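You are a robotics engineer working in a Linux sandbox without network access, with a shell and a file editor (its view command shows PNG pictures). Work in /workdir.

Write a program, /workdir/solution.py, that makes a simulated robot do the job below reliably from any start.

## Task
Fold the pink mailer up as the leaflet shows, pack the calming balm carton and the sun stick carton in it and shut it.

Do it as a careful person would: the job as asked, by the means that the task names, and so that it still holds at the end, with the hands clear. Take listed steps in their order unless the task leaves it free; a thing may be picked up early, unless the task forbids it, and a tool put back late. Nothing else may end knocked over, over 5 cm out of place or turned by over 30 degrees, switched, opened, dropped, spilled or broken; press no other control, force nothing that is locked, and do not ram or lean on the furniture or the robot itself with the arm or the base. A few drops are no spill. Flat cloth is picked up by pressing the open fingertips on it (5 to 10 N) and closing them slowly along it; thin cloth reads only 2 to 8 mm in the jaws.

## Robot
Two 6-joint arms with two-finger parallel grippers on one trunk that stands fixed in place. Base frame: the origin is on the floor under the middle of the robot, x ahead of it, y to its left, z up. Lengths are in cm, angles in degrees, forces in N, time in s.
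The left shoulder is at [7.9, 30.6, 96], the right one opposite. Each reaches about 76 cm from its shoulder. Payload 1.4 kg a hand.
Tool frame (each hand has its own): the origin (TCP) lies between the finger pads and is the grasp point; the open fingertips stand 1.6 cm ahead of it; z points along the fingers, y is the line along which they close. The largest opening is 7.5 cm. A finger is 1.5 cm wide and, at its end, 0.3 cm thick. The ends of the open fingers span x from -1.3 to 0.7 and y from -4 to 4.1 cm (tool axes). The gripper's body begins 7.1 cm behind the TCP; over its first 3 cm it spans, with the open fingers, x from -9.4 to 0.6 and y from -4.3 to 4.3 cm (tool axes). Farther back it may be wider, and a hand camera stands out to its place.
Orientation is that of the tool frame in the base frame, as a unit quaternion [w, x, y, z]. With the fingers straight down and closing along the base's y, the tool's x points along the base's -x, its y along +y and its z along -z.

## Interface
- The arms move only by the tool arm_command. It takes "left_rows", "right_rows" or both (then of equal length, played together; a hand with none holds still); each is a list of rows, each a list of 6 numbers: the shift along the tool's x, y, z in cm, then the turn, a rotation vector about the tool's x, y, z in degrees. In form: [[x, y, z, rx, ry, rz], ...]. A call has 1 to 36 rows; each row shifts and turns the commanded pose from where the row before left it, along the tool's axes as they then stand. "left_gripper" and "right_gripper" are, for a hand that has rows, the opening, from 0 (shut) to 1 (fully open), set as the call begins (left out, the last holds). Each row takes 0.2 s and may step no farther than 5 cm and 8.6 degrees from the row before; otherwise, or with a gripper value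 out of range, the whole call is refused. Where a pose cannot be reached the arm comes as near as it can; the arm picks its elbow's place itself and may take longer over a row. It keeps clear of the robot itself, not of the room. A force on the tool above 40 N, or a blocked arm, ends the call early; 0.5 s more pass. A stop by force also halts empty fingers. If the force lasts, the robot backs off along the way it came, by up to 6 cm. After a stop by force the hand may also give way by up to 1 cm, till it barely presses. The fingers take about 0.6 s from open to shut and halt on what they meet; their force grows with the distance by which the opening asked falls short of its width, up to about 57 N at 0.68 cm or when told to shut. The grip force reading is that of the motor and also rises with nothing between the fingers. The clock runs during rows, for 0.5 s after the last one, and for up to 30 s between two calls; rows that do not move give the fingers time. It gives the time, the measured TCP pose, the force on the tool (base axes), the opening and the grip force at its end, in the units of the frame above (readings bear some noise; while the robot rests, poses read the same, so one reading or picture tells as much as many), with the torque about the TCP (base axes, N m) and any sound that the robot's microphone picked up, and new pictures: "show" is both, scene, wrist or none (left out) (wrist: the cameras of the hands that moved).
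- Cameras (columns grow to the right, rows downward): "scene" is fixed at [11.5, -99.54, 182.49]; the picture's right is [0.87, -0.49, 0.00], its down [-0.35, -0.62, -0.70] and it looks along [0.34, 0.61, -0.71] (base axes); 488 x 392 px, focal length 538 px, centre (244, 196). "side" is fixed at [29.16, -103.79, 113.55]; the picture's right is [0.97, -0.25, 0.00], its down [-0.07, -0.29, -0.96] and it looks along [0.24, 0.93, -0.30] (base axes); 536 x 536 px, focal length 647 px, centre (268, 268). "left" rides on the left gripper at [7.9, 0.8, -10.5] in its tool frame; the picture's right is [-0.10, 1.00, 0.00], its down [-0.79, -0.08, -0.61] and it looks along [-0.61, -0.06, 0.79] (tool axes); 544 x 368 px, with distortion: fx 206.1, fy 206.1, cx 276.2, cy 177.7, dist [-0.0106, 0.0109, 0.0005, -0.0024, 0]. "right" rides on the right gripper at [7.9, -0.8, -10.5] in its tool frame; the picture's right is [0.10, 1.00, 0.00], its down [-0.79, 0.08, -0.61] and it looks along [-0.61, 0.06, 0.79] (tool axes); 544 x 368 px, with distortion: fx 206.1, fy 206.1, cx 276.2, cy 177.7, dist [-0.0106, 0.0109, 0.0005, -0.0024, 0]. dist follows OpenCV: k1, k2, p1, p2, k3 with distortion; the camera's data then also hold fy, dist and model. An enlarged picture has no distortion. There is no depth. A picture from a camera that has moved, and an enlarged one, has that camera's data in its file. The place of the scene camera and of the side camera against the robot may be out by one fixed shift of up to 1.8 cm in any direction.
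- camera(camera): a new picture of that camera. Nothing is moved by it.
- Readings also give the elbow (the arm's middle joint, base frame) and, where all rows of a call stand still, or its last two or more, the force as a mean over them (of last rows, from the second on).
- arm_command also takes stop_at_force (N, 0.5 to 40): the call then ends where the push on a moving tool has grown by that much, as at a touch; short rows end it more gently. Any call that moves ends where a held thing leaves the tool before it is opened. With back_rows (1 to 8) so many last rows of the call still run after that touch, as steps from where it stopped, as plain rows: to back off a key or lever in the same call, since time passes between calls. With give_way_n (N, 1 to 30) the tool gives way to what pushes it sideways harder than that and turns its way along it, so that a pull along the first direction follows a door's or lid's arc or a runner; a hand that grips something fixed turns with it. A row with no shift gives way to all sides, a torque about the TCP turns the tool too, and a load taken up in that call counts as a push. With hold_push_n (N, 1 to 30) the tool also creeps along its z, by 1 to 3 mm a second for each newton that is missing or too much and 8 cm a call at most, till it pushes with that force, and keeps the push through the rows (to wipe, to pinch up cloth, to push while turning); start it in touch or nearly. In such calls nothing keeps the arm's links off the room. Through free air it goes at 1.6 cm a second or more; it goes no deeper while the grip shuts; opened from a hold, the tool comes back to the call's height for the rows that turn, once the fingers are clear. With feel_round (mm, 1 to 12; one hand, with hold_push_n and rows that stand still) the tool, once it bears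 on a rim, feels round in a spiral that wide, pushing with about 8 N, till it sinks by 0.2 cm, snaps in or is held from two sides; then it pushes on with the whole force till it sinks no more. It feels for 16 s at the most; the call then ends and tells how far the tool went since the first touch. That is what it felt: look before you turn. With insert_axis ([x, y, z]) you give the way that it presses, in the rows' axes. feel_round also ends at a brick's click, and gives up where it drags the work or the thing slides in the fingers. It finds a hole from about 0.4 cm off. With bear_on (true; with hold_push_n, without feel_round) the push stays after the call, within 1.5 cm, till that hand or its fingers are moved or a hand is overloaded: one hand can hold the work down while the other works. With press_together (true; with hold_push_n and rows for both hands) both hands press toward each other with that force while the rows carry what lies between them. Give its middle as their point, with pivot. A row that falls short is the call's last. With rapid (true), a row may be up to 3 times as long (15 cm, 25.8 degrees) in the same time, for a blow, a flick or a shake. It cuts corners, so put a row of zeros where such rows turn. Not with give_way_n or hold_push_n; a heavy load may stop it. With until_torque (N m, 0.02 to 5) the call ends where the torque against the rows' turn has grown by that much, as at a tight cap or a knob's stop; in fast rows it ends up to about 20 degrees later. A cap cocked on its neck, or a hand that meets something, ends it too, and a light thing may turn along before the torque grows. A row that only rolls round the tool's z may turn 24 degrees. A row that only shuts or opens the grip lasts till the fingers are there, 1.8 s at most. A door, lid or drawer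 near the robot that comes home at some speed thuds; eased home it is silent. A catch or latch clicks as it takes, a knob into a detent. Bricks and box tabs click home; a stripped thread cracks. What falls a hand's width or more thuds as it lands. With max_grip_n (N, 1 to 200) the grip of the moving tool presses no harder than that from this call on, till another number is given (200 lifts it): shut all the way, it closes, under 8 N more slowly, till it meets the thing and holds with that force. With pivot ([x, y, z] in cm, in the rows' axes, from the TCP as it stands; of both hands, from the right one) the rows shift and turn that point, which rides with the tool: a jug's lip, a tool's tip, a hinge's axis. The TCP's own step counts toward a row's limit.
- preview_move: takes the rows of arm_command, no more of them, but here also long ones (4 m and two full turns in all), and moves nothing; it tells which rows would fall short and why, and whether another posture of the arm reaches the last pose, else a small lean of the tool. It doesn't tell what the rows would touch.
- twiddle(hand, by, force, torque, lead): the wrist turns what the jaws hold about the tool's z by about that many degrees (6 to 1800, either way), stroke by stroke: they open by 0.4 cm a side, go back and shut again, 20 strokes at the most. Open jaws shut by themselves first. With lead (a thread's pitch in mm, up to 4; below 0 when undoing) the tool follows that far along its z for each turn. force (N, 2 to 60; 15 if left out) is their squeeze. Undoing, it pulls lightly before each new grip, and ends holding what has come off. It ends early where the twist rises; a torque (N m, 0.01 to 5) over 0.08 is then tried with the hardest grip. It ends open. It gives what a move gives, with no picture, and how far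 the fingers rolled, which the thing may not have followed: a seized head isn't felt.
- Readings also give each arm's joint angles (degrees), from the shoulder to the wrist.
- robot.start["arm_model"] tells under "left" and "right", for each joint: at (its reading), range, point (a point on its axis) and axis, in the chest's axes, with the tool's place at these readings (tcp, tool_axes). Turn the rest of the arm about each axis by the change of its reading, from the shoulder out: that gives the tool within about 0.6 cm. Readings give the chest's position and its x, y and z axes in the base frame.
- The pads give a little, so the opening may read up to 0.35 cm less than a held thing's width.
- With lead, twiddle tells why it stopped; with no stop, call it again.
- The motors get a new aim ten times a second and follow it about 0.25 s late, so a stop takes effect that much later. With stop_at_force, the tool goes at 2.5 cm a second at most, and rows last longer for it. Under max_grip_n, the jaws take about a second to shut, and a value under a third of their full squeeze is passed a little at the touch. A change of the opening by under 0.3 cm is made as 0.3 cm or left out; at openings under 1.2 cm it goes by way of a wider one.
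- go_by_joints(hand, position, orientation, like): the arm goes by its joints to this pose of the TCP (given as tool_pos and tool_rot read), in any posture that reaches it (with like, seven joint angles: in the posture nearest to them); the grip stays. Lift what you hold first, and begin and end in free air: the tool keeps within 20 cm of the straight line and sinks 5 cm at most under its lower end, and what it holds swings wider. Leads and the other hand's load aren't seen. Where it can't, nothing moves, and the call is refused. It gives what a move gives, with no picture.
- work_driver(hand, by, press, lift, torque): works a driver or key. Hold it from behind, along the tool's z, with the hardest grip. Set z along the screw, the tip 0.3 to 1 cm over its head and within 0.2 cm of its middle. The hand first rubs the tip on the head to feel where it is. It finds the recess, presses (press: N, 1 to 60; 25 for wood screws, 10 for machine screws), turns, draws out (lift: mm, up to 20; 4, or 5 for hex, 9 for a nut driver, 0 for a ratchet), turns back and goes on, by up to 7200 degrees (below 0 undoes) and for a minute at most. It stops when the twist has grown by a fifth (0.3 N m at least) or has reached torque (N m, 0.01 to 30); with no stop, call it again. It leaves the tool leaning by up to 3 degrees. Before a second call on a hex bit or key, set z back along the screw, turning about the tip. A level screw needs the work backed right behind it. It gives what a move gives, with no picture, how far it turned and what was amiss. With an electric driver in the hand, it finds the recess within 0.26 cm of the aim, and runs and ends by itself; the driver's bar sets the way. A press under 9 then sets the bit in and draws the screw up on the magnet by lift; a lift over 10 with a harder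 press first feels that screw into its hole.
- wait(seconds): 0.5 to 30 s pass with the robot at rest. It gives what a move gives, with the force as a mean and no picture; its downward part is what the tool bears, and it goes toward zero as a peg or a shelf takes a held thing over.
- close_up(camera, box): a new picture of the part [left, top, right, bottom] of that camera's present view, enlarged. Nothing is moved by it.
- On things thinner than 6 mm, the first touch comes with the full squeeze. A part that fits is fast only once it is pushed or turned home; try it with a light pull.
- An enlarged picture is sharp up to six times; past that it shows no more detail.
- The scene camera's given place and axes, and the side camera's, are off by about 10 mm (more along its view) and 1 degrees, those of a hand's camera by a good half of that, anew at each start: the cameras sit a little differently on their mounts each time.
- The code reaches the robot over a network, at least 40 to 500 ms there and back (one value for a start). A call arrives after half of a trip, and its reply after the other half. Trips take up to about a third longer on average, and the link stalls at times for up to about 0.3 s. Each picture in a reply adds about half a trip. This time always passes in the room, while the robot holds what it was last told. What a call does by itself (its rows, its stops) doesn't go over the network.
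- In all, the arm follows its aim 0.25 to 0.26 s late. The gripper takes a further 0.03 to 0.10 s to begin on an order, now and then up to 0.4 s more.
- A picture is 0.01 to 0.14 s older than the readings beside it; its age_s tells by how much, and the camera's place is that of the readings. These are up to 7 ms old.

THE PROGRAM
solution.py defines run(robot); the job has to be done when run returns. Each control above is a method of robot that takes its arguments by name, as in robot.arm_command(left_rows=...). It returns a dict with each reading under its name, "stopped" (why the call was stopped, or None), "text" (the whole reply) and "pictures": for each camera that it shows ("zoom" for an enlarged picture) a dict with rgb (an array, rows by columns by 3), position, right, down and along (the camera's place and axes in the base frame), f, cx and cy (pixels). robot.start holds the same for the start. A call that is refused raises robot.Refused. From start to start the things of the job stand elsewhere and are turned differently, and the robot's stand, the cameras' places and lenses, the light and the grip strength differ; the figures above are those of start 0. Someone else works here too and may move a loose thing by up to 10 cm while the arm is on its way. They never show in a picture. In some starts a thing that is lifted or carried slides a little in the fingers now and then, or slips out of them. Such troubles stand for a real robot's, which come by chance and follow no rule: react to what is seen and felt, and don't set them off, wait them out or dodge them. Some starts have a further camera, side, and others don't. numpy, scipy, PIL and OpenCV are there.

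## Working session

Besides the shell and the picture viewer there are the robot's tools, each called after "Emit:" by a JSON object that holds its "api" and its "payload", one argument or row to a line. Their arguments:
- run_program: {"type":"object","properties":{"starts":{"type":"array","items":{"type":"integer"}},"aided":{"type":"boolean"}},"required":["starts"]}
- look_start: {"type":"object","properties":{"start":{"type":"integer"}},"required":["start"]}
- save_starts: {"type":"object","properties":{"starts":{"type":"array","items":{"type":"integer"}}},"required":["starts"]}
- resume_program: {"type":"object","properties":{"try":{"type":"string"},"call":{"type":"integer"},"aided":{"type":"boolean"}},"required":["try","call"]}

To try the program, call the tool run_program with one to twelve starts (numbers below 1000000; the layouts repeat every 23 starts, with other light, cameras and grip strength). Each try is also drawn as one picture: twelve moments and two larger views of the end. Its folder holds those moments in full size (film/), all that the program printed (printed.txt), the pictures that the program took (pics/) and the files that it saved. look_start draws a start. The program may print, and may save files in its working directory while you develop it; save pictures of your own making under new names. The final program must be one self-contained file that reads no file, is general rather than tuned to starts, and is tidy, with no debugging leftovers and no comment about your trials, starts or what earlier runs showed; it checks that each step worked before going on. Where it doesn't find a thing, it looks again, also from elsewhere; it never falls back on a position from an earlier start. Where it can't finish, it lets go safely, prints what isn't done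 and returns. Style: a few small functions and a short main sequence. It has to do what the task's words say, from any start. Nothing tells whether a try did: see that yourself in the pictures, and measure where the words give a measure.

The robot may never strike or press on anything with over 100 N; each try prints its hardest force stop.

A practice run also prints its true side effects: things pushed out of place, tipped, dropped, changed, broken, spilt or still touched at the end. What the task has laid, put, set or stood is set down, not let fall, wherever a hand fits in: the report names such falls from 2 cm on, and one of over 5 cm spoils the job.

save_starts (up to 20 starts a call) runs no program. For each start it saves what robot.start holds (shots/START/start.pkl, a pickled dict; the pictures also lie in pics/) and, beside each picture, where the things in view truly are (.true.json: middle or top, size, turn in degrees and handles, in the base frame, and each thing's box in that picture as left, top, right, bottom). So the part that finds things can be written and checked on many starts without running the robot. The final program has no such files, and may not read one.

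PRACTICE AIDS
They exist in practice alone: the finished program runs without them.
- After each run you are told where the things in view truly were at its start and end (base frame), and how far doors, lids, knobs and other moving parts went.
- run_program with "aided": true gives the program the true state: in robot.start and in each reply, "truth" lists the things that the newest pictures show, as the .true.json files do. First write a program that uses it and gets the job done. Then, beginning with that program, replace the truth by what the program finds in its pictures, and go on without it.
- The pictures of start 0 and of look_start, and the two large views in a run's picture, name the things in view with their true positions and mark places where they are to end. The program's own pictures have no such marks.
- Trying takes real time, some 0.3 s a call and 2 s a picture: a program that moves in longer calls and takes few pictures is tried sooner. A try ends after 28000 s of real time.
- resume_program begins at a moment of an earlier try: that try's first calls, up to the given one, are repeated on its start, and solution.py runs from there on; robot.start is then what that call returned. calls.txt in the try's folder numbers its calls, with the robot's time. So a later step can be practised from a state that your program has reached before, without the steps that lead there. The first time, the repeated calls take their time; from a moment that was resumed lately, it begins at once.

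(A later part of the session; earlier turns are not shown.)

```bash
cd /workdir; sed -n 380,745p dev/steps.py
```

```text
def fold_ears(hand):
    """An ear that is left standing out would jam the side flap."""
    for enough in (80, 80, 80, 80, 76, 72, 68):
        angles = see_side(hand)
        wall = next((wall for wall in ('back', 'front') if angles[f'{hand.name} {wall} ear'] < enough), None)
        if not wall:
            return
        fold_ear(hand, wall)
    raise Trouble('the ears do not stay in')


def raise_side(hand):
    """Gets a finger under the side flap while the other hand lifts the box, and sets the flap upright."""
    holder, outer = hand.other, hand.name + ' outer'
    if hand.cell.mailer.angles[hand.name + ' inner'] > 30:
        return hand.move(*[hand.pose(x, -3.8, z, 55, 28, point=(.05, -3.7, 1.85))
                           for x, z in ((24, 6), (18, 2), (12, 3))], step=1.5, grip=7.4)
    hand.move(hand.pose(25, -3.8, 8, 55, 18), hand.pose(24, -3.8, 2, 55, 18), grip=0)
    down = holder.aim
    holder.move(holder.above(3.5), step=1)
    peek(hand, 'lifted')  #D
    hand.move(hand.pose(23.5, -3.8, 1, 55, 18), hand.pose(19.5, -3.8, 1, 55, 18, push=(-1, 0, 0)), step=1.5)
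    holder.move(down, step=1)
    peek(hand, 'under')  #D
    hand.trace([([8.83, -1, 0] + behind(a, r, .45), (55, 28, 0), TIP, (-2 * sin(a), 0, 2 * cos(a)), 0)
                for a, r in ((20, 10.5), (45, 9), (70, 8), (90, 7.4))], 16)
    hand.cell.bend(side_wall(hand, 78, 6, 3))
    if hand.gauge({outer: (0, 90), hand.name + ' top': (0, 110)})[outer] < 50:
        raise Trouble('the side flap does not come up')


def roll_side(hand):
    """Rolls the inner wall over the ears with one finger, while the other keeps the outer wall upright."""
    def cup(angle, lean, grip):
        at = A([8.83 - .69 * sin(angle / 2) - 4.5 * sin(angle) + .2 * cos(angle), -1,
                6.45 + .69 * cos(angle / 2) + 4.5 * cos(angle) + .2 * sin(angle)])
        return at, (lean, 28, 0), (.05, grip / 2, 1.85), (-2.5 * cos(angle), 0, -2.5 * sin(angle)), grip
    hand.trace([cup(*k) for k in ((28, 55, 7.4), (44, 52, 7.4), (60, 45, 7), (75, 38, 6.6), (90, 28, 6.2),
                                  (105, 20, 5.8), (120, 14, 5.3), (135, 10, 4.6), (150, 6, 3.7))], 16)


def astride(hand, z, push=(0, 0, 0), rock=0, y=3, pitch=48):
    """The fingers on both sides of the doubled wall, so slanted that the gripper's crossbar can bear on it."""
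    mailer = hand.cell.mailer
    wall = Mailer(mailer.origin + mailer.axes @ [8.48 * hand.side, 0, 4], mailer.axes @ rv([0, rock * hand.side, 0]))
    return hand.pose(0, y, z - 4, 0, pitch, point=(0, 0, 1.85), push=push, frame=wall)


def pinch_side(hand):
    """Shuts the fingers on the doubled wall. Rocking them then draws its tabs off the floor, where they jam."""
    for rock, squeeze in ((0, 12), (-8, 30), (-10, 30), (-12, 40), (-12, 40)):
        hand.move(astride(hand, 2.6, rock=rock), grip=3.2, step=1, max_grip_n=200)
        hand.move(*[hand.aim] * 5, grip=0, max_grip_n=squeeze)
        hand.move(astride(hand, 3.4, rock=-rock / 3), astride(hand, 3.2), step=1, turn=2)
        peek(hand, 'pinched', (0, 0, 1.85), hand.width())  #D
        if hand.width() < 1.15:
            hand.move(astride(hand, 2.1), step=.5, grip=1.3, max_grip_n=200)
            return hand.move(*[hand.aim] * 4, grip=.88)     # just enough to keep the tabs over their slots
    raise Trouble('the side wall does not close up')


def press_side(hand, force):
    """Bears on the doubled wall with the crossbar and rolls that inward, which drives the tabs home."""
    push = hand.press(lambda push: astride(hand, 1.3, push), force)
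    for rock in (-4, -8, -11):
        if not hand.cell.clicks:
            hand.move(astride(hand, 1.3, (0, 0, -push), rock), turn=2)
    peek(hand, 'rocked', (0, 0, 1.85), (hand.width(), round(push)))  #D
    if hand.cell.clicks:
        push *= .65
        hand.move(astride(hand, 1.3, (0, 0, -push), -6), step=.7)
    hand.move(*[astride(hand, 1.3, (-inward, 0, -push), -6) for inward in (0, 5, 5)], grip=2.4, step=.4)
    peek(hand, 'seated', (0, 0, 1.85))  #D


def latch_side(hand):
    """Locks the tabs. They get home only when the ears lie low, that is, with the front and back wall upright."""
    cell = hand.cell
    hand.move(astride(hand, 3.2, y=-1, pitch=28), astride(hand, 3.2), grip=3, step=1)
    for force in (27, 30, 31, 31):
        pinch_side(hand)
        if cell.mailer.angles[hand.other.name + ' top'] < 80 and not cell.clicks:
            right_back_wall(hand.other)
        with contextlib.suppress(Trouble):
            press_side(hand, force)
        hand.move(astride(hand, 2.8), step=1, turn=3)
        if cell.clicks:
            break
    hand.move(astride(hand, 5, y=0, pitch=40), astride(hand, 10, y=-4, pitch=30), hand.pose(12, -6, 18, 0, 28), grip=3)


def side_wall(hand, outer, top, inner):
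    return {hand.name + ' outer': outer, hand.name + ' top': top, hand.name + ' inner': inner}


def close_side(hand):
    cell = hand.cell
    upright = dict.fromkeys(('front', 'back', hand.name + ' front ear', hand.name + ' back ear'), 90)
    locked, sprung = {**upright, **side_wall(hand, 90, 90, 90)}, side_wall(hand, 52, 40, 68)
    hold(hand.other)
    if cell.mailer.angles[hand.name + ' inner'] < 30:
        fold_ears(hand)
    raise_side(hand)
    cell.bend(sprung)
    cell.clicks = 0
    roll_side(hand)
    latch_side(hand)
    let_go(hand.other)
    if not cell.clicks or hand.choose(locked, sprung) is sprung:
        raise Trouble('the side wall is not locked')
    go_home([hand])


# ---------------------------------------------------------------- packing
def put_in(hand, name):
    """Sets a carton down in the hand's own half of the box."""
    cell = hand.cell
    pitch = pick_up(hand, name, (25, 20, 30, 15))
    place = A([5 - CARTONS[name][0] / 2, 0, 0])

    def at(z, offset=0):
        return hand.pose(*(place - offset + [0, -.4 * sin(pitch), z]), 0, pitch)
    hand.move(at(3, A([-19, 2, 0])), at(9.5, A([-15, 2, 0])), at(9.5), step=2)
    check_held(hand, name)
    view = hand.view()
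    carton, miss = find_carton(view, name, TABLE + hand.where()[2] - GRASP)
    saw_carton(hand, name, view, carton, miss, 0, pitch)  #D
    offset = np.zeros(3)
    if miss < .5:                                       # it may have slid along the fingers
        offset[1] = .6 * ((carton.origin - cell.mailer.origin) @ cell.mailer.axes[:, 1] - hand.where()[1] - .4 * sin(pitch))
    print('   in hand', offset, miss, hand.width())  #D
    hand.look('lid', view=view)
    hand.move(at(9.5, offset), at(GRASP + .4, offset), step=1, stop_at_force=14)
    peek(hand, 'set')  #D
    check_held(hand, name)
    hand.move(hand.aim, hand.aim, grip=hand.width() + 1.1, max_grip_n=200)
    hand.move(at(11, offset), step=2)


def is_packed(hand, name):
    hand.move(hand.pose(3, -1, 12, 0, 22), grip=OPEN)
    view = hand.view()
    hand.look('lid', view=view)
    go_home([hand])
    pixels, mailer = carton_pixels(view, name), hand.cell.mailer
    if pixels is None:
        return False
    x, y, _ = (view.on_level(pixels.mean(0), TABLE + 2.2) - mailer.origin) @ mailer.axes
    print('   packed at', A([x, y]), len(pixels))  #D
    return abs(x) < 7.5 and abs(y) < 5.5


def pack(hand, name):
    if not is_packed(hand, name):
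        put_in(hand, name)
        if not is_packed(hand, name):
            raise Trouble(f'the {name} carton is not in the mailer')


# ---------------------------------------------------------------- wings, tuck flap and lid
def see_lid(hand):
    """The angles of the lid and the tuck flap, seen from the side."""
    hand.move(hand.pose(20, -1, 17, 40, 10), grip=0)
    angles = hand.gauge({'lid': (-50, 50), 'tuck': (0, 100)})
    return angles['lid'], angles['tuck']


def see_wings(hand):
    """The angles of the wings, seen from the front."""
    hand.move(hand.pose(16, -8, 22, 0, 25), hand.pose(0, -5, 20, 0, 28), grip=0)
    angles = hand.gauge({'lid': (-50, 30), 'left wing': (-9, 120), 'right wing': (-9, 120)})
    go_home([hand])
    return angles


def crease_tuck(hand):
    """Pinches the tuck flap by its corner and bends it over, leaving it spring enough to hold the lid."""
    def at(lid, tuck, away=0):
        place, into = outside('tuck', 5.7 + .75 * away, 26 + .65 * away, {'back': 90, 'lid': lid, 'tuck': tuck})
        return hand.pose(*(place + .6 * into), 49, np.clip(lid + tuck, 0, 84), -90, TCP)
    hold(hand.other)
    lid, tuck = see_lid(hand)
    hand.move(hand.pose(20, 4, 24, 49, 0, -60), *[at(lid, tuck, away) for away in (7, 3, 0)], grip=OPEN)
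    hand.move(hand.aim, grip=0, max_grip_n=20)
    check_card(hand)
    hand.move(*[at(-29, angle) for angle in (*np.linspace(tuck, 113, 8), 113, 100, 85, 70)],
              at(-15, 60), at(0, 55), at(18, 52), at(18, 52), at(0, 55), turn=5)
    hand.move(hand.aim, hand.aim, grip=OPEN, max_grip_n=200)
    hand.move(at(0, 55, 7), hand.pose(20, 0, 22, 49, 10, -60))
    if see_lid(hand)[1] < 40:
        raise Trouble('the tuck flap does not stay bent')
    go_home([hand])
    let_go(hand.other)


def start_wing(hand):
    """Pinches a wing and turns it about its crease, which leaves the lid where it is."""
    lid, wing = see_lid(hand)[0], hand.cell.mailer.angles[hand.name + ' wing']

    def at(angle, away=0, lid=0):
        mailer = hand.cell.mailer
        crease = mailer.origin + mailer.axes @ [7.72 * hand.side, 5.65 - 7 * sin(lid), 0]
        return hand.pose(3.5 + away, 0, 13.3 + away / 2, 58, 0, 90, TCP,
                         frame=Mailer(crease, mailer.axes @ Rz(-angle * hand.side)))
    hand.move(at(wing, 8, lid), at(wing, 4, lid), at(wing, 0, lid), at(wing), grip=OPEN)
    hand.move(hand.aim, grip=0, max_grip_n=20)
    peek(hand, 'pinched', TCP, hand.width())  #D
    check_card(hand)
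    hand.move(*[at(angle) for angle in (*np.linspace(wing, 82, 6), 82, 65, 50)], turn=5)
    hand.move(hand.aim, hand.aim, grip=4, max_grip_n=200)
    hand.move(at(50, 4), at(45, 8))
    hand.cell.bend({hand.name + ' wing': 38})


def fold_wing(hand):
    """Swings a wing in with one open finger and pinches it flat on the lid, for it springs back by half."""
    def place(x, y, z, push=(0, 0, 0), grip=OPEN):
        y -= 6 * sin(hand.cell.mailer.angles['lid'])
        return A([x, y, z]), (58, 0, -82), (.05, -grip / 2, 1.85), push, grip

    def pose(*at):
        at, facing, point, *_ = place(*at)
        return hand.pose(*at, *facing, point)
    see_lid(hand)
    hand.move(hand.pose(20, 4, 17, 55, 5, -60), pose(17, 5, 13.5), pose(13.5, 4.8, 12), grip=OPEN)
    hand.look('lid', hand.name + ' wing')
    gauged(hand, ('lid', hand.name + ' wing'))  #D
    hand.trace([place(11.4, 3.2, 11.9, (-.5, -1, 0)), place(10.4, 1.7, 11.9, (-1.5, -2, 0)),
                place(9.2, 1.2, 12.1, (-2.5, -1, 0)), place(7.8, 1.3, 12.5, (-2.5, 0, 0)),
                place(6.4, 2.1, 12.8, (-2.5, 1, 0)), place(5.3, 3, 12.8, (-2, 2, 0), 5),
                place(4.6, 4, 12.8, (-1, 1, 0), 3)], 16)
    hand.move(*[hand.aim] * 8, grip=0, max_grip_n=25)
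    peek(hand, 'flat', TIP, hand.width())  #D
    hand.cell.bend({hand.name + ' wing': 95 if hand.width() > .5 else 20})
    hand.move(*[pose(x, y, 12.8, (0, 0, 0), 5) for x, y in ((5.3, 3), (6.4, 2.4), (8, 2.2), (10, 2.3), (14, 2.5))],
              pose(18, 2, 15), hand.pose(20, 0, 17, 50, 10, -45), step=1, grip=5, max_grip_n=200)


def fold_wings(cell):
    for _ in range(5):
        angles = see_wings(cell.right)
        hand = min(cell.hands, key=lambda hand: angles[hand.name + ' wing'])
        if angles[hand.name + ' wing'] > 84:
            return
        hold(hand.other)
        if angles[hand.name + ' wing'] < 28:
            start_wing(hand)
        fold_wing(hand)
        go_home([hand])
        let_go(hand.other)
    raise Trouble('the wings do not stay in')


def see_top(hand):
    """The angle of the lid when it is down, seen from the side."""
    hand.move(hand.pose(12, -2, 14, 30, 8), hand.pose(15, -1, 8, 45, 10), grip=0)
    return hand.gauge({'lid': (42, 90), 'tuck': (42, 90)})['lid']


def steer_tuck(hand):
    """Brings the lid down with one finger on it and one on the tuck flap, which so enters behind the front wall."""
    def cup(lid, tuck, force):
        place, into = outside('tuck', 0, 22.91 + radius, {'back': 90, 'lid': lid, 'tuck': tuck})
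        grip = min(2 * radius * cos(tuck / 2) + .5 * sin(tuck / 2) + .3, OPEN)
        return place + .35 * into, (28, max(lid + tuck / 2 - 90, 10), 90), (.05, grip / 2, 1.85), force * into, grip

    def on_lid(lid, pitch, grip):
        place, into = outside('lid', 0, 22.91 - radius, {'back': 90, 'lid': lid})
        return place + .35 * into, (28, pitch, 90), (.05, -grip / 2, 1.85), 3 * into, grip
    (lid, tuck), radius = see_lid(hand), 4.5
    at, facing, point, *_ = cup(lid, tuck, 0)
    hand.move(hand.pose(16, 1, 25, 35, 12, 60), hand.pose(*(at + 3.2 * UP), *facing, point), grip=OPEN)
    hand.look('lid', 'tuck')
    for leg in (((lid, tuck, 0), (lid + 8, 62, 1), (20, 70, 1.5), (32, 76, 1.5)), ((39, 85, 2), (45, 96, 2.5))):
        way = [cup(*k) for k in leg]
        hand.trace(way, 16)
        lid, tuck, _ = leg[-1]
        hand.cell.bend({'lid': lid, 'tuck': tuck})
        if hand.gauge({'lid': (lid - 30, lid + 12), 'tuck': (tuck - 39, tuck + 12)})['tuck'] < tuck - 18:
            raise Trouble('the finger is not on the tuck flap')
        crease = outside('tuck', 0, 22.91, hand.cell.mailer.angles)[0]
        radius = np.clip(norm((hand.where(way[-1][2]) - crease)[1:]), 2.5, 4.4)
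        print('   radius', radius)  #D
    leg = [(lid, tuck) for lid, tuck in ((49, 109), (53, 118), (58, 121), (63, 120), (68, 116), (73, 111), (78, 105))
           if 10.96 * cos(lid) > radius - .5]           # till the finger is down on the front wall
    way = [cup(lid, tuck, 3) for lid, tuck in leg]
    hand.trace(way + [on_lid(lid, pitch, way[-1][-1]) for lid, pitch in ((leg[-1][0] + 5, 22), (86, 4))], 16)
    hand.move(hand.above(2), step=1)
    peek(hand, 'off')  #D


def shut_lid(cell):
    hand, backstop = cell.right, cell.left
    see_lid(backstop)
    way = [backstop.pose(17, 7, 8, 55), *[backstop.pose(x, 7.8, 2.5, 52, -3) for x in (13, 0)]]
    backstop.move(*way, backstop.pose(0, 6.1, 2.5, 52, -6), step=1.5)
    steer_tuck(hand)
    backstop.move(backstop.pose(0, 9, 2.5, 52, -3), backstop.pose(13, 8.5, 2.5, 52, -3), way[0], step=2)
    go_home([backstop])
    cell.bend({'lid': 90, 'tuck': 90})
    if see_top(hand) > 62:
        hand.move(hand.pose(10, -3.5, 12, 20, 10), hand.pose(0, -3.5, 10, 0, 10))
        hand.press(lambda push: hand.pose(0, -3.5, 6.7, 0, 10, push=push), 8)
        hand.move(hand.above(4), step=1)
    lid = see_top(hand)
    go_home([hand])
    allnow(cell)  #D
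    if lid < 82:
        raise Trouble('the lid does not stay shut')


# ---------------------------------------------------------------- the job
def withdraw(cell):
    """Sets down a carton that is still held, lets go and takes the hands away."""
    for hand in cell.hands:
        with contextlib.suppress(Trouble, cell.robot.Refused):
            if 3 < hand.width() < 4.8 and cell.reading[hand.name + '_finger_force'] > 4:
                hand.move(hand.above(GRASP - hand.where()[2]), step=1, stop_at_force=8)
    for hand in sorted(cell.hands, key=lambda hand: hand.force()[2]):
        with contextlib.suppress(Trouble, cell.robot.Refused):
            hand.move(hand.above(0), grip=max(hand.width(), 5.5), max_grip_n=200)
            hand.move(hand.above(7), step=2)
        with contextlib.suppress(Trouble, cell.robot.Refused):
            go_home([hand])


def attempt(cell, step, *arguments):
    """Does a step, and anew if it goes wrong; tells whether it has worked."""
    if checkpoint(cell, step): return True  #D
    for tries in range(3):
        try:
            if tries:
                with contextlib.suppress(Trouble):
                    find_mailer(cell)
            step(*arguments)
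            return True
        except (Trouble, cell.robot.Refused) as trouble:
            print(f'{step.__name__}: {trouble}')
            failed(cell, step, trouble)  #D
            withdraw(cell)
    return False


def run(robot):
    cell = Cell(robot)
    left, right = cell.hands
    job = [('checking the cameras', calibrate, cell),
           ('finding the mailer', find_mailer, cell),
           ('laying the calming balm aside', park, left, 'calming balm'),
           ('laying the sun stick aside', park, right, 'sun stick'),
           ('placing the blank', lay_sideways, cell),
           ('folding the front wall', crease_front, cell),
           ('lifting the lid', raise_tuck, cell),
           ('folding the back wall', crease_back, cell),
           ('turning the mailer round', face_robot, cell),
           ('folding the right side', close_side, right),
           ('folding the left side', close_side, left),
           ('packing the calming balm', pack, left, 'calming balm'),
           ('packing the sun stick', pack, right, 'sun stick'),
           ('folding the tuck flap', crease_tuck, right),
           ('folding the wings', fold_wings, cell),
           ('shutting the lid', shut_lid, cell)]
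    while job and attempt(cell, *job[0][1:]):
        job.pop(0)
    print('Not done: ' + ', '.join(what for what, *_ in job) if job else 'The mailer is packed and shut.')
```

```bash
cd /workdir; cat dev/vis.py; cat dev/dbg.py; cat dev/rl.sh; cat dev/b.py
```

```text
# ---------------------------------------------------------------- the blank
# Mailer frame: origin on the table under the base's middle, x to its right, y toward the lid.
HALF = 0.15                                             # half the board's thickness


def both_halves(half):
    return half + [(-x, y) for x, y in half[::-1]]


def blank_panels():
    """name: (parent, a point on the crease, direction away from it, outline as it lies flat)"""
    panels = {
        'base': (None, (0, 0), (0, 1), both_halves([(8.83, -5.65), (8.83, 5.65)])),
        'front': ('base', (0, -5.65), (0, -1), both_halves(
            [(8.48, -5.65), (8.48, -11.85), (1.05, -11.85), (.85, -11.25), (.35, -10.85)])),
        'back': ('base', (0, 5.65), (0, 1), both_halves([(8.48, 5.65), (8.48, 11.95)])),
        'lid': ('back', (0, 11.95), (0, 1), both_halves([(7.72, 11.95), (7.72, 22.91)])),
        'tuck': ('lid', (0, 22.91), (0, 1), both_halves(
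            [(7.2, 22.91), (7.2, 26.25), (6.9, 27.4), (6.05, 28.25), (4.9, 28.55)]))}
    ear = [(8.48, 6), (13.35, 6), (13.7, 6.35), (13.7, 10.2), (11.15, 11.6), (8.48, 11.75)]
    tab = [(21.85, 1.8), (22.15, 1.95), (22.15, 4.05), (21.85, 4.2), (21.85, 5.13), (15.82, 5.42)]
    for side, s in (('right ', 1), ('left ', -1)):
        for name, parent, x, outline in (
                ('wing', 'lid', 7.72, [(7.72, 12.25), (9.2, 12.65), (10.2, 13.3), (11.3, 14.4),
                                       (13.05, 16.9), (13.05, 20.4), (7.72, 22.25)]),
                ('back ear', 'back', 8.48, ear),
                ('front ear', 'front', 8.48, [(x, -y) for x, y in ear]),
                ('outer', 'base', 8.83, [(8.83, -5.83), (15.13, -5.83), (15.13, 5.83), (8.83, 5.83)]),
                ('top', side + 'outer', 15.13, [(15.13, -5.42), (15.82, -5.42), (15.82, 5.42), (15.13, 5.42)]),
                ('inner', side + 'top', 15.82, tab + [(x, -y) for x, y in tab[::-1]])):
            panels[side + name] = (parent, (s * x, 0), (s, 0), [(s * u, v) for u, v in outline])
    return panels


PANELS = blank_panels()
NAMES = list(PANELS)
SLOTS = [[(s * 7.92, e * 1.8), (s * 8.4, e * 1.8), (s * 8.4, e * 4.17), (s * 7.92, e * 4.17)]
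         for s in (1, -1) for e in (1, -1)]


def panel_at(xy, chart=[]):
    """Index of the panel at these points of the flat blank, -1 beside it."""
    if not chart:
        chart.append(np.full((1200, 1200), -1, np.int16))
        for i, outline in [*enumerate(p[3] for p in PANELS.values()), *((-1, s) for s in SLOTS)]:
            cv2.fillPoly(chart[0], [np.int32(np.round((A(outline) + 30) * 20))], i)
    cell = np.clip(np.round((xy + 30) * 20), 0, 1199).astype(int)
    return chart[0][cell[..., 1], cell[..., 0]]


def rim_points():
    """Points along all outlines: place, outward direction, panel, panel beyond it (or -1)."""
    found = []
    for i, outline in [*enumerate(p[3] for p in PANELS.values()), *((0, s) for s in SLOTS)]:
        for a, b in zip(A(outline), np.roll(outline, -1, 0)):
            length = norm(b - a)
            out = A([b[1] - a[1], a[0] - b[0]]) / length
            for t in (np.arange(round(length / .5)) + .5) / max(round(length / .5), 1):
                p = a + t * (b - a)
                out = out if panel_at(p - .1 * out) == i else -out
                found.append([*p, *out, i, panel_at(p + .1 * out)])
    found = A(found)
    return found[:, :2], found[:, 2:4], found[:, 4].astype(int), found[:, 5].astype(int)


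def face_points():
    """Points spread over all panels, a little off the rim, and their panels."""
    grid = np.mgrid[-21:21.1:1.4, -11.2:28:1.4].reshape(2, -1).T
    inside = np.min([panel_at(grid + d) for d in ((0, 0), (.4, .4), (.4, -.4), (-.4, .4), (-.4, -.4))], 0) >= 0
    return grid[inside], panel_at(grid[inside])


RIM, RIM_OUT, RIM_OF, RIM_NEXT = rim_points()
FACE, FACE_OF = face_points()


def carries(a, b):
    return b is not None and (a == b or carries(a, PANELS[b][0]))


CARRIES = {a: A([carries(a, b) for b in NAMES]) for a in NAMES}


class Mailer:
    """Pose of the base and angle of each crease."""

    def __init__(self, origin, axes, angles=()):
        self.origin, self.axes = A(origin, float), A(axes)
        self.angles = {**dict.fromkeys(NAMES, 0.), **dict(angles)}

    def bent(self, angles=()):
        return Mailer(self.origin, self.axes, {**self.angles, **dict(angles)})

    def frames(self):
        """Per panel: the rotation and shift that take its flat mid-plane into the room."""
        turn, shift = [self.axes], [self.origin + HALF * self.axes[:, 2]]
        for name in NAMES[1:]:
            parent, at, (u, v), _ = PANELS[name]
            k, at, c, s = NAMES.index(parent), A([*at, 0]), cos(self.angles[name]), sin(self.angles[name])
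            bend = A([[v * v + c * u * u, 0, -s * u], [0, u * u + c * v * v, -s * v], [s * u, s * v, c]])
            turn.append(turn[k] @ bend)
            shift.append(shift[k] + turn[k] @ (at - bend @ at))
        return A(turn), A(shift)

    def faces(self):
        turn, shift = self.frames()
        return np.einsum('nij,nj->ni', turn[FACE_OF][:, :, :2], FACE) + shift[FACE_OF]


# ---------------------------------------------------------------- pictures
class View:
    """A picture without distortion, with its camera and its colour classes."""

    def __init__(self, picture):
        rgb, self.f, self.c = picture['rgb'], picture['f'], A([picture['cx'], picture['cy']])
        self.eye = A(picture['position'], float)
        self.axes = A([picture['right'], picture['down'], picture['along']])
        if picture.get('dist') is not None:
            lens = A([[self.f, 0, self.c[0]], [0, picture['fy'], self.c[1]], [0, 0, 1]])
            ideal = A([[self.f, 0, self.c[0]], [0, self.f, self.c[1]], [0, 0, 1]])
            rgb = cv2.undistort(rgb, lens, A(picture['dist']), None, ideal)
        self.rgb = cv2.GaussianBlur(rgb.astype(np.float32), (0, 0), .7)
        r, g, b = np.log(self.rgb + 8).transpose(2, 0, 1)
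        self.red, self.blue, self.bright = r - g, b - g, self.rgb.max(2)
        self.known = cv2.dilate(np.uint8(self.bright > 55), np.ones((5, 5)))
        self.known = cv2.erode(self.known, np.ones((9, 9)), borderValue=0).astype(np.float32)
        ramp = lambda v, a, b: np.clip((v - a) / (b - a), 0, 1)
        self.pink = ramp(self.red, .12, .22) * ramp(self.blue, -.3, -.08) * ramp(self.bright, 45, 70)
        self.vote = np.float32(self.bright > 55) * (2 * self.pink - 1)
        self.colour = np.dstack([.6 * r, 1.5 * self.red, 1.5 * self.blue])

    def project(self, points):
        q = (points - self.eye) @ self.axes.T
        return self.c + self.f * q[..., :2] / np.maximum(q[..., 2:], .5)

    def on_level(self, px, z):
        ray = np.append((px - self.c) / self.f, 1) @ self.axes
        return self.eye + ray * (z - self.eye[2]) / min(ray[2], -1e-3)

    def sample(self, layer, px):
        px = px.astype(np.float32)
        return cv2.remap(layer, px[..., 0], px[..., 1], cv2.INTER_LINEAR)


def visible_rim(view, mailer):
    """The mailer's edges that the camera can see: points, pixels, outward pixel directions, panels,
    and whether they stand out against the room."""
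    turn, shift = mailer.frames()
    eye = np.einsum('kij,ki->kj', turn, view.eye - shift)
    face = np.sign(eye[:, 2])
    pts = np.einsum('nij,nj->ni', turn[RIM_OF][:, :, :2], RIM) + shift[RIM_OF]
    out = np.einsum('nij,nj->ni', turn[RIM_OF][:, :, :2], RIM_OUT)
    up = turn[RIM_OF][:, :, 2] * face[RIM_OF, None]
    along, ray, cut = np.cross(up, out), pts - view.eye, RIM_NEXT < 0
    across = np.cross(ray, along)
    across *= np.sign((across * out).sum(1, keepdims=True)) / norm(across, axis=1, keepdims=True)
    pts = pts + HALF * np.where(cut[:, None], up, across)
    keep = cut | ((face[RIM_OF] != face[RIM_NEXT]) & (face[RIM_OF] < 0))
    keep &= (np.abs((up * ray).sum(1)) > .12 * norm(ray, axis=1)) & (ray @ view.axes[2] > 2)
    pts, along, across, of, nxt = pts[keep], along[keep], across[keep], RIM_OF[keep], RIM_NEXT[keep]
    local = np.einsum('kij,nki->nkj', turn, pts[:, None] - shift)
    t = (eye[:, 2] - HALF * face) / (eye[:, 2] - local[..., 2] + 1e-9)
    hit = panel_at(eye[:, :2] + np.clip(t, 0, 4)[..., None] * (local[..., :2] - eye[:, :2]))
    own = (of[:, None] == np.arange(len(NAMES))) | (nxt[:, None] == np.arange(len(NAMES)))
    in_line = (t > 0) & (hit == np.arange(len(NAMES))) & ~own
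    px = view.project(pts)
    normal = (view.project(pts + .1 * along) - px) @ A([[0, 1], [-1, 0]])
    normal *= np.sign((normal * (view.project(pts + .1 * across) - px)).sum(1, keepdims=True))
    normal /= norm(normal, axis=1, keepdims=True) + 1e-9
    keep = ~(in_line & (t < .99)).any(1) & (view.sample(view.known, px[None])[0] > .9)
    return pts[keep], px[keep], normal[keep], of[keep], ~in_line.any(1)[keep]


def edge_strength(view, px, normal, reach):
    """How much each offset along the normals looks like the end of a pink face."""
    line = px[:, None] + np.arange(-reach - 2, reach + 3)[:, None] * normal[:, None]
    colour, pink, known = (view.sample(v, line) for v in (view.colour, view.pink, view.known))
    step = norm(colour[:, 3:-1] - colour[:, 1:-3], axis=2) + .5 * (pink[:, 1:-3] - pink[:, 3:-1])
    return np.clip(step, 0, None) * pink[:, :-4] * known[:, 2:-2]


def fit(view, guess, free=(), reaches=(14, 9, 6, 4, 2, 2), doubt=(1.5, 4.)):
    """Draws the model onto the picture's edges; gives it and the share of its rim that was found."""
    m, moved = guess.bent(), np.zeros(6 + len(free))
    prior = 1 / A([doubt[0]] * 3 + [np.radians(doubt[1])] * 3 + [np.radians(12)] * len(free)) ** 2
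    for reach in np.repeat(reaches, 2):
        pts, px, normal, of, clear = visible_rim(view, m)
        if len(pts) < 20:
            return guess, 0.
        offsets = np.arange(-reach - 1, reach + 2)
        strength = edge_strength(view, px, normal, reach + 1)
        best = 1 + (strength * np.exp(-.5 * (offsets / reach) ** 2))[:, 1:-1].argmax(1)
        lo, top, hi = (strength[np.arange(len(pts)), best + k] for k in (-1, 0, 1))
        miss = offsets[best] + np.clip(.5 * (hi - lo) / np.maximum(2 * top - lo - hi, 1e-3), -.5, .5)
        q = (pts - view.eye) @ view.axes.T
        grad = np.c_[normal, -(normal * q[:, :2]).sum(1) / q[:, 2]] * (view.f / q[:, 2:]) @ view.axes
        columns = [grad, np.cross(pts - m.origin, grad)]
        turn, shift = m.frames()
        for name in free:
            k, (_, at, (u, v), _) = NAMES.index(name), PANELS[name]
            lever = np.cross(pts - shift[k] - turn[k] @ [*at, 0], grad)
            columns.append((lever @ (turn[k] @ [v, -u, 0]) * CARRIES[name][of])[:, None])
        J, step = np.hstack(columns), np.zeros(len(moved))
        for _ in range(4):
            w = np.clip(top / .5, 0, 1) ** 2 / (1 + ((miss - J @ step) / (.3 + reach / 4)) ** 2) ** 2 / 4
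            step = np.linalg.solve(J.T * w @ J + np.diag(prior), J.T * w @ miss - prior * moved)
        moved += step
        m = Mailer(m.origin + step[:3], rv(np.degrees(step[3:6])) @ m.axes, m.angles)
        for name, d in zip(free, np.degrees(step[6:])):
            m.angles[name] += d
    if m.axes[2, 2] < cos(13) or abs(m.origin[2] - TABLE) > 4:
        return guess, 0.
    return m, np.average((top > .15) & (np.abs(miss) < 1.3), weights=clear + .1)


def locate(view, guess, free=()):
    """The best of several fits, begun at the guess and a little to each side of it."""
    guesses = [Mailer(guess.origin + 1.3 * way, guess.axes, guess.angles) for way in (0, *view.axes[:2], *-view.axes[:2])]
    return max((fit(view, m, free, doubt=(1., 2.)) for m in guesses), key=lambda found: agreement(view, found[0]))


def search(view, mailer, spread, turns):
    """The mailer shifted and turned on the table to where it covers the most pink."""
    shifts = np.mgrid[-spread:spread + 1:2, -spread:spread + 1:2, :1].reshape(3, -1).T
    shape = mailer.faces() - mailer.origin
    votes = A([view.sample(view.vote, view.project(mailer.origin + shifts[:, None] + shape @ Rz(a).T)).sum(1)
               for a in turns])
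    fits = [fit(view, Mailer(mailer.origin + shifts[votes[i].argmax()], Rz(turns[i]) @ mailer.axes, mailer.angles),
                reaches=(20, 14, 9, 6, 4, 2, 2)) for i in np.argsort(-votes.max(1))[:4]]
    return max(fits, key=lambda found: agreement(view, found[0]))


def agreement(view, mailer):
    """How well the model's edges and its silhouette match the picture; edges that coincide count once."""
    _, px, normal, *_ = visible_rim(view, mailer)
    edges = np.minimum(edge_strength(view, px, normal, 1).max(1), .5) - .15 if len(px) else 0
    _, spot, shared = np.unique(np.int32(px / 4) @ [1, 1000], return_inverse=True, return_counts=True)
    silhouette = np.zeros(view.vote.shape, np.uint8)
    for (*_, outline), turn, shift in zip(PANELS.values(), *mailer.frames()):
        cv2.fillPoly(silhouette, [np.int32(np.round(view.project(A(outline) @ turn[:, :2].T + shift)))], 1)
    return np.sum(edges / shared[spot]) + view.vote[silhouette > 0].sum() / 100


CARTONS = {'calming balm': A([4.2, 9., 1.9]), 'sun stick': A([3.6, 7.5, 1.9])}


def carton_pixels(view, name):
    """The clearest patch of this carton's colour: teal for the balm, orange for the sun stick."""
    mask = clear = view.red < -.35
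    if name == 'sun stick':
        wood = (view.blue < -.3) & (view.red > .1) & (view.bright > 60)
        red, blue = (np.median(v[wood]) if wood.any() else 0 for v in (view.red, view.blue))
        mask, clear = (view.red > red + .2) & (view.blue < -.25), view.blue < blue - .15
    mask = cv2.morphologyEx(np.uint8(mask & (view.bright > 40)), cv2.MORPH_OPEN, np.ones((2, 2)), anchor=(0, 0))
    count, patches = cv2.connectedComponents(cv2.dilate(mask, np.ones((5, 5))))
    sizes = np.bincount(patches[(mask > 0) & clear], minlength=count)
    return np.argwhere((patches == sizes.argmax()) & (mask > 0))[:, ::-1] if sizes.max() > 25 else None


def find_carton(view, name, floor=TABLE):
    """A carton's pose on a level floor, and by how much its outline misses the picture's."""
    pixels = carton_pixels(view, name)
    if pixels is None:
        return None, np.inf
    corners = (np.mgrid[:2, :2, :2].reshape(3, -1).T - [.5, .5, 0]) * CARTONS[name]
    ways = A([cos(np.arange(0, 360, 15)), sin(np.arange(0, 360, 15))])
    middle, extent = view.on_level(pixels.mean(0), floor + 1.3), (pixels @ ways).max(0)

    def miss(v):
        outline = (view.project([*v[:2], floor] + corners @ Rz(v[2]).T) @ ways).max(0)
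        return (outline - extent) * norm(middle - view.eye) / view.f
    best = min((least_squares(miss, [*middle[:2], a], loss='soft_l1', f_scale=.2) for a in (0, 60, 120)),
               key=lambda result: result.cost)
    return Mailer([*best.x[:2], floor], Rz(best.x[2])), norm(best.fun) / 5


def fingertips(view, expected):
    """Pixels of the tips of the open fingers, which stand dark against the table."""
    found = []
    for u, v in expected:
        cols, rows = np.meshgrid(np.arange(u - 40, u + 40, .25), np.arange(v - 40, v + 50, .25))
        patch = view.sample(view.bright, np.dstack([cols, rows]))
        dark, light = np.percentile(patch, [5, 70])
        _, blobs = cv2.connectedComponents(np.uint8(patch < .6 * dark + .4 * light))
        finger = blobs == np.bincount(blobs[-1], minlength=2)[1:].argmax() + 1
        if not finger.any() or finger[0].any():
            return None
        top = np.flatnonzero(finger.any(1))[0]
        found.append([cols[top:top + 16][finger[top:top + 16]].mean(), rows[top, 0]])
    return A(found)


def eye_from_tips(view, tips, pixels):
    """Where the camera must be to see these points at these pixels."""
    rays = np.c_[(pixels - view.c) / view.f, np.ones(len(tips))] @ view.axes
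    across = [np.eye(3) - np.outer(r, r) / (r @ r) for r in rays]
    return np.linalg.solve(sum(across), sum(a @ t for a, t in zip(across, tips)))

import pickle,sys,traceback
np.set_printoptions(precision=1, suppress=True, linewidth=200)
LOG=[]; SEEN={}; SNAPS={}; COUNT={}; VERB=[0]; RESUME=None; STOP=None; BASE=0
SH={'front wall':'F','back wall':'B','lid':'L','tuck flap':'T'}
ORDER='F B L T lG rG lFE rFE lBE rBE lO lW lI rO rW rI'.split()
LONG={'F':'front','B':'back','L':'lid','T':'tuck'}
for s,n in(('l','left '),('r','right ')): LONG.update({s+k:n+v for k,v in dict(G='wing',FE='front ear',BE='back ear',O='outer',W='top',I='inner').items()})
SHORT={v:k for k,v in LONG.items()}
def short(n):
    n=n[12:]
    if n in SH: return SH[n]
    s,r=n.split(' ',1); return s[0]+{'front ear':'FE','back ear':'BE','outer wall':'O','wall top':'W','inner wall':'I','lid wing':'G'}[r]
def thing(r,n):
    t=[t for t in r.get('truth') or [] if t['name']==n]; return t[0] if t else None
def now(r): return {short(t['name']):t['now'] for t in r.get('truth') or [] if 'now' in t}
def state(r):
    d=now(r); m=thing(r,'pink mailer'); o=''
    if m:
        k=(*m['centre'][:2],m['yaw'],m.get('tilt') or 0)
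        if np.abs(A(k)-SEEN.get('m',0)).max()>.45: o='M%.1f,%.1f y%.0f t%.0f '%k; SEEN['m']=k
    o+=' '.join('%s=%.0f'%(k,d[k]) for k in ORDER if k in d and abs(d[k]-SEEN.get(k,0))>1.5)
    SEEN.update({k:v for k,v in d.items() if abs(v-SEEN.get(k,0))>1.5}); return '# '+o if o else ''
class Spy:
    def __init__(s,r): s.r=r; s.start=r.start; s.Refused=r.Refused; s.n=BASE; s.pic=r.start; s.angles={LONG[k]:v for k,v in now(r.start).items()}
    def __getattr__(s,k):
        def f(**a):
            r=getattr(s.r,k)(**a); s.n+=1; t=r.get('text','')
            if r.get('pictures'): s.pic=r; s.angles.update({LONG[k]:v for k,v in now(r).items()})
            bad=[l[:5]+l[l.find('('):] for l in t.split('\n') if 'out of reach' in l]
            if r.get('stopped') or bad: print('  !!',s.n,where_from(),(r.get('stopped') or '')[:100],bad)
            for l in t.split('\n'):
                if 'sound' in l or 'hear' in l or 'click' in l: print('  ~',s.n,l[:120])
            return r
        return f
def where_from():
    return [f.name for f in traceback.extract_stack() if f.name not in('f','where_from','move','look','looked','gauge','gauged','trace','traced','peek','view')][-1]
def log(h,tag,view,m): LOG.append((h.cell.robot.n,tag,h.name,{**h.cell.robot.pic,'text':''},view.eye,view.axes,m.origin,m.axes,dict(m.angles),dict(h.cell.robot.angles)))
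def looked(h,view,seen,q):
    r=h.cell.robot; tag=where_from(); log(h,tag,view,seen); st=state(r.pic); t=thing(r.pic,'pink mailer')
    dev=(norm(seen.origin-h.cell.mailer.origin),np.degrees(np.arccos(min(seen.axes[2,2],1))))
    wrong=' '.join('%s~%.0f'%(SHORT[k],seen.angles[k]) for k in r.angles if abs(r.angles[k]-seen.angles[k])>9)
    if st or q<.65 or VERB[0] or dev[1]>2.5: print(r.n,tag,h.name[0],'q%.2f d%.1f,%.0f'%(q,*dev),wrong,st)
def gauged(h,names): print('   gauge',*['%s %.0f(%.0f)'%(SHORT[n],h.cell.mailer.angles[n],h.cell.robot.angles.get(n,999)) for n in names])
def traced(h,i,way,lead):
    if VERB[0]>1 or (VERB[0] and i==len(way)-1): peek(h,'t%d'%i,way[i][2],'want %s lead %s'%(A(way[i][0]),lead))
def peek(h,tag='',point=TIP,more='',scene=False):
    c=h.cell; v=h.view(); g=c.mailer.bent(c.robot.angles); m,q=fit(v,g,doubt=(1.,2.)); p,R=h.true(); log(h,tag,v,m)
    k=c.mailer.axes.T@c.frame().axes; at=(p+R@(A(point)*[1,h.side,1])-m.origin)@m.axes@k*[h.side,1,1]
    print(c.robot.n,tag,h.name[0],at,more,'F',(h.force()@c.frame().axes*[h.side,1,1]).round().astype(int),state(c.robot.pic))
    if scene: c.robot.camera(camera=scene if isinstance(scene,str) else 'scene')
def allnow(c,tag=''):
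    d={}
    for cam in ('scene','left','right'): d.update(now(c.robot.camera(camera=cam)))
    print(c.robot.n,tag,'t=%.0f'%c.reading['time'],' '.join('%s=%.0f'%(k,d[k]) for k in ORDER if k in d and abs(d[k])>1.5),state(c.robot.pic)[:22])
def dump(): pickle.dump(LOG,open('log.pkl','wb')); pickle.dump(SNAPS,open('snap.pkl','wb'))
class Halt(BaseException): pass
import builtins; TEXT=[]; BRIEF=[]; MAXFAIL=3
def print(*a): TEXT.append(' '.join(map(str,a)))
def failed(c,step,t):
    BRIEF.append('%s@%d:%s'%(step.__name__,c.robot.n,str(t)[:45])); print('  FAILED',[(f.name,f.lineno) for f in traceback.extract_tb(t.__traceback__)][1:]); allnow(c)
    if len(BRIEF)>=MAXFAIL: raise Halt
def checkpoint(c,step,sub=0):
    """True: skip this step (it lies before the resume point)."""
    global RESUME
    if sub: key='%s.%d'%(step.__name__,COUNT['close_side'])
    else: COUNT[step.__name__]=k=COUNT.get(step.__name__,0)+1; key='%s.%d'%(step.__name__,k)
    if not RESUME:
        while key in SNAPS: key+='+'
    if RESUME:
        c.mailer=ROOM; name,_,num=RESUME['key'].rstrip('+').partition('.')
        if key=='close_side.'+num and name in('hold','fold_ears','raise_side','roll_side','latch_side'): return False
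        if key!=RESUME['key'].rstrip('+'): return True
        s=RESUME; RESUME=None; c.reading=s['reading']; c.mailer=s['mailer'] and Mailer(*s['mailer']); c.robot.angles=s['angles']; SEEN.update(s['seen'])
        for h in c.hands: h.__dict__.update(s[h.name])
    m=c.mailer; SNAPS[key]=dict(key=key,n=c.robot.n,reading={k:v for k,v in c.reading.items() if k.startswith(('left_','right_','time'))},mailer=m and (m.origin,m.axes,dict(m.angles)),angles=dict(c.robot.angles),seen=dict(SEEN),
        **{h.name:{k:(list(v) if isinstance(v,list) else v) for k,v in h.__dict__.items() if k!='cell'} for h in c.hands})
    print('==',key,c.robot.n,'t%.0f'%c.reading['time'])
    if key==STOP: raise Halt
def substep(f):
    def g(h,*a):
        if sys._getframe(1).f_code.co_name=='close_side' and checkpoint(h.cell,f,1): return
        return f(h,*a)
    return g
def debugged(main):
    for n in ('hold','fold_ears','raise_side','roll_side','latch_side'): globals()[n]=substep(globals()[n])
    def run(robot):
        try: main(Spy(robot))
        except Halt: pass
        except Exception: print(*[(f.name,f.lineno) for f in traceback.extract_tb(sys.exc_info()[2])][2:],repr(sys.exc_info()[1])[:200])
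        finally:
            dump(); open('log.txt','w').write('\n'.join(TEXT)+'\n')
            builtins.print(*(TEXT if VERB[0] else BRIEF+TEXT[-2:]),sep='\n')
    return run
def saw_carton(h,name,view,c,miss,lean,pitch):
    t=thing(h.cell.robot.pic,name+' carton'); log(h,'carton',view,h.cell.mailer)
    if not(t and c): return print(h.cell.robot.n,name,'miss',miss)
    e=(c.origin[:2]-t['centre'][:2],wrap(heading(c.axes)-t['yaw'],180))
    if miss>.3 or abs(e[1])>4 or norm(e[0])>1 or VERB[0]: print(h.cell.robot.n,name[:3],'miss %.2f err'%miss,e[0],'%.0f'%e[1],(lean,pitch))
#!/bin/bash
# rl.sh RUN FROM TO : compact log
sed -n "/== $2/,/== $3/p" /workdir/runs/$1/log.txt | grep -v -e ' e90 ' -e ' e160 ' -e ' lifted ' -e ' under ' | sed 's/; the commanded.*//; s/  */ /g' | cut -c1-${4:-150}
# python3 dev/b.py [final] [stop=key] [from=RUN/key] [verb=n] [extra=file]
import sys,glob,pickle,re
o=dict((a+'=').split('=')[:2] for a in sys.argv[1:]); rd=lambda f:open('/workdir/dev/%s.py'%f).read()
if 'final' in o:
    s=''.join(map(rd,('doc','head','vis','arm','steps'))); s=''.join(l for l in s.splitlines(True) if not l.rstrip().endswith('#D'))
else:
    s=''.join(map(rd,('head','vis','arm','dbg','steps')))+(rd(o['extra']) if 'extra' in o else '')+'\nrun=debugged(run); STOP=%r; VERB[0]=%s\n'%(o.get('stop'),o.get('verb',0))
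    if 'from' in o:
        run,key,*new=o['from'].split('/'); d=glob.glob('/workdir/runs/%s*'%run)[0]; snap=pickle.load(open(d+'/snap.pkl','rb'))[key]; snap['key']=(new or [key])[0]
        s+='RESUME=pickle.loads(%r); BASE=RESUME["n"]\n'%pickle.dumps(snap); print('resume',d.split('/')[-1],snap['n'])
open('/workdir/solution.py','w').write(s); exec(s,{}); print(s.count('\n'),'lines')
```

```bash
cd /workdir; ls runs | tail -10; dev/rl.sh 089_start45 pack.1 xxx 170
```

```text
087_start33
088_start33
089_start37
089_start41
089_start44
089_start45
089_start53
089_start58
089_start63
089_start66
== pack.1 351 t534
 !! 364 put_in stopped in row 6 (left hand): the held thing left the tool
pack: the calming balm carton is not in the hand
 FAILED [('pack', 1212), ('put_in', 1181), ('check_held', 774)]
368 t=559 F=91 B=90 L=-34 lFE=90 lBE=90 lO=90 lW=94 lI=86 rO=90 rW=82 rI=97 
 in hand [ 0. -0.1 0. ] 0.20948682078637676 4.16
394 set l [3.1 0.1 1.2] F [ 0 -1 2] 
 packed at [-3. 0.1] 2133
== pack.2 399 t605
 packed at [97.9 83.9] 1227
406 sun miss 0.17 err [ 1.3 -0.6] -4 (0, 25)
 in hand [ 0. -0.3 0. ] 0.04804757713485687 3.52
415 set r [3.4 0.2 1.2] F [ 2 -1 0] 
 packed at [ 3.4 -0.4] 1750
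== crease_tuck.1 420 t641
 gauge F 94(91) L -32(-34)
429 held l [ 3.4 -5.8 4.1] F [2 0 9] # M40.7,0.0 y-91 t0 
 gauge L -33(-34) T 20(20)
 gauge L -7(-34) T 58(20)
== fold_wings.1 443 t695
445 see_wings r q0.84 d1.7,2 # M41.3,-0.1 y-92 t0 L=-8 T=58
 gauge L -7(-8) lG 5(0) rG 4(-1)
448 hold l q0.58 d0.3,0 
 gauge F 93(90) L -6(-8)
455 held l [ 3.6 -5.7 4.3] F [ 0 0 10] # M41.1,-0.1 y-90 t0 
 gauge L -8(-8) T 59(58)
460 pinched r [11.3 5.8 13. ] 0.26 F [ 0 -2 0] # L=-2 rG=2
465 see_lid r q0.83 d0.2,1 # rG=34
 gauge L -6(-2) T 58(58)
 gauge L -9(-2) rG 29(34)
478 flat r [ 5.2 5.2 13.7] 0.24 F [ 2 -2 1] # M41.6,0.1 y-89 t0 B=89 L=8 rG=3
485 see_wings r q0.83 d2.2,1 # L=-4 rG=15
 gauge L -4(-4) lG 1(0) rG 15(15)
 gauge F 89(90) L -5(-4)
495 held r [ 2.3 -5.6 4.5] F [ 3 -1 11] # M41.7,-0.4 y-87 t0 
497 see_lid l q0.64 d1.0,1 
 gauge L -7(-4) T 57(58)
500 pinched l [11.5 5.6 12.9] 0.24 F [0 0 0] # L=-0
505 see_lid l q0.75 d0.6,0 lG~38 # L=-3
 gauge L -4(-3) T 54(58)
507 fold_wing l q0.84 d0.7,0 # lG=37
 gauge L -4(-3) lG 37(37)
518 flat l [ 4.3 5.1 12.2] 0.68 F [ 1 -1 1] # M41.8,-0.4 y-88 t0 L=4 lG=172
525 see_wings r q0.85 d1.2,1 # L=-7 lG=96
 gauge L -7(-7) lG 95(96) rG 15(15)
 gauge F 90(90) L -7(-7)
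535 held l [ 3.3 -5.7 4.1] F [ 1 -2 13] # M41.0,0.4 y-90 t0 
 gauge L -7(-7) T 56(56)
540 pinched r [11.1 5.3 13.3] 0.24 F [ 1 -1 1] # M41.2,0.5 y-89 t0 L=-2
545 see_lid r q0.83 d0.2,1 rG~38 # M41.3,0.5 y-90 t0 
 gauge L -4(-2) T 56(56)
547 fold_wing r q0.63 d2.1,1 # rG=34
 gauge L -6(-2) rG 30(34)
557 flat r [ 4.9 4.7 13.5] 0.66 F [ 4 -2 2] # M41.4,0.6 y-89 t0 L=6 T=56 rG=172
564 see_wings r q0.80 d2.1,1 rG~112 # M41.5,0.6 y-90 t0 L=-7 rG=96
 gauge L -7(-7) lG 94(95) rG 112(96)
== shut_lid.1 565 t935
 gauge L -5(-7) T 53(56)
 gauge L -8(-7) T 55(56)
 !! 571 steer_tuck ['right(row 14: joint 4 at its end (1 is at the shoulder); short by 0.7 cm and 1.0 degrees)']
 !! 572 steer_tuck ['right(row 1: joint 4 at its end (1 is at the shoulder); short by 1.2 cm and 2.0 degrees)']
 !! 573 steer_tuck ['right(row 1: joint 4 at its end (1 is at the shoulder); short by 2.6 cm and 5.0 degrees)']
579 steer_tuck r q0.69 d0.4,1 rG~112 # B=90 L=27 T=79
 gauge L 28(27) T 77(79)
 radius 4.4
583 steer_tuck r q0.82 d1.1,1 rG~112 # M41.5,0.5 y-89 t0 L=38 T=100
 gauge L 39(38) T 101(100)
 radius 4.328244217258765
 !! 598 steer_tuck stopped in row 8 (right hand): the held thing left the tool
599 off r [ 0.2 -2.4 8.8] F [-1 0 1] # M41.4,0.3 y-91 t0 L=65 T=107
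603 see_top r q0.19 d1.2,1 rG~112 T~46 L~69 # M36.4,-3.3 y-157 t85 L=43 T=172 rW=82
shut_lid: the mailer is not to be seen
 FAILED [('shut_lid', 1358), ('see_top', 1314), ('gauge', 567), ('look', 555)]
606 t=986 F=90 B=90 L=43 T=172 lG=95 rG=96 rFE=90 rBE=90 lW=93 rO=90 rW=82 rI=97 
619 find_mailer r q0.28 d2.5,1 rG~112 T~45 L~69 # M36.1,-2.9 y-155 t90 L=5 T=103
621 see_lid l q0.08 d1.6,1 rG~112 T~45 
shut_lid: the mailer is not to be seen
 FAILED [('shut_lid', 1351), ('see_lid', 1221), ('gauge', 567), ('look', 555)]
624 t=1003 F=90 B=90 lFE=90 rFE=90 lBE=90 rBE=90 lO=90 lW=93 lI=86 rO=90 rW=82 rI=97 
```

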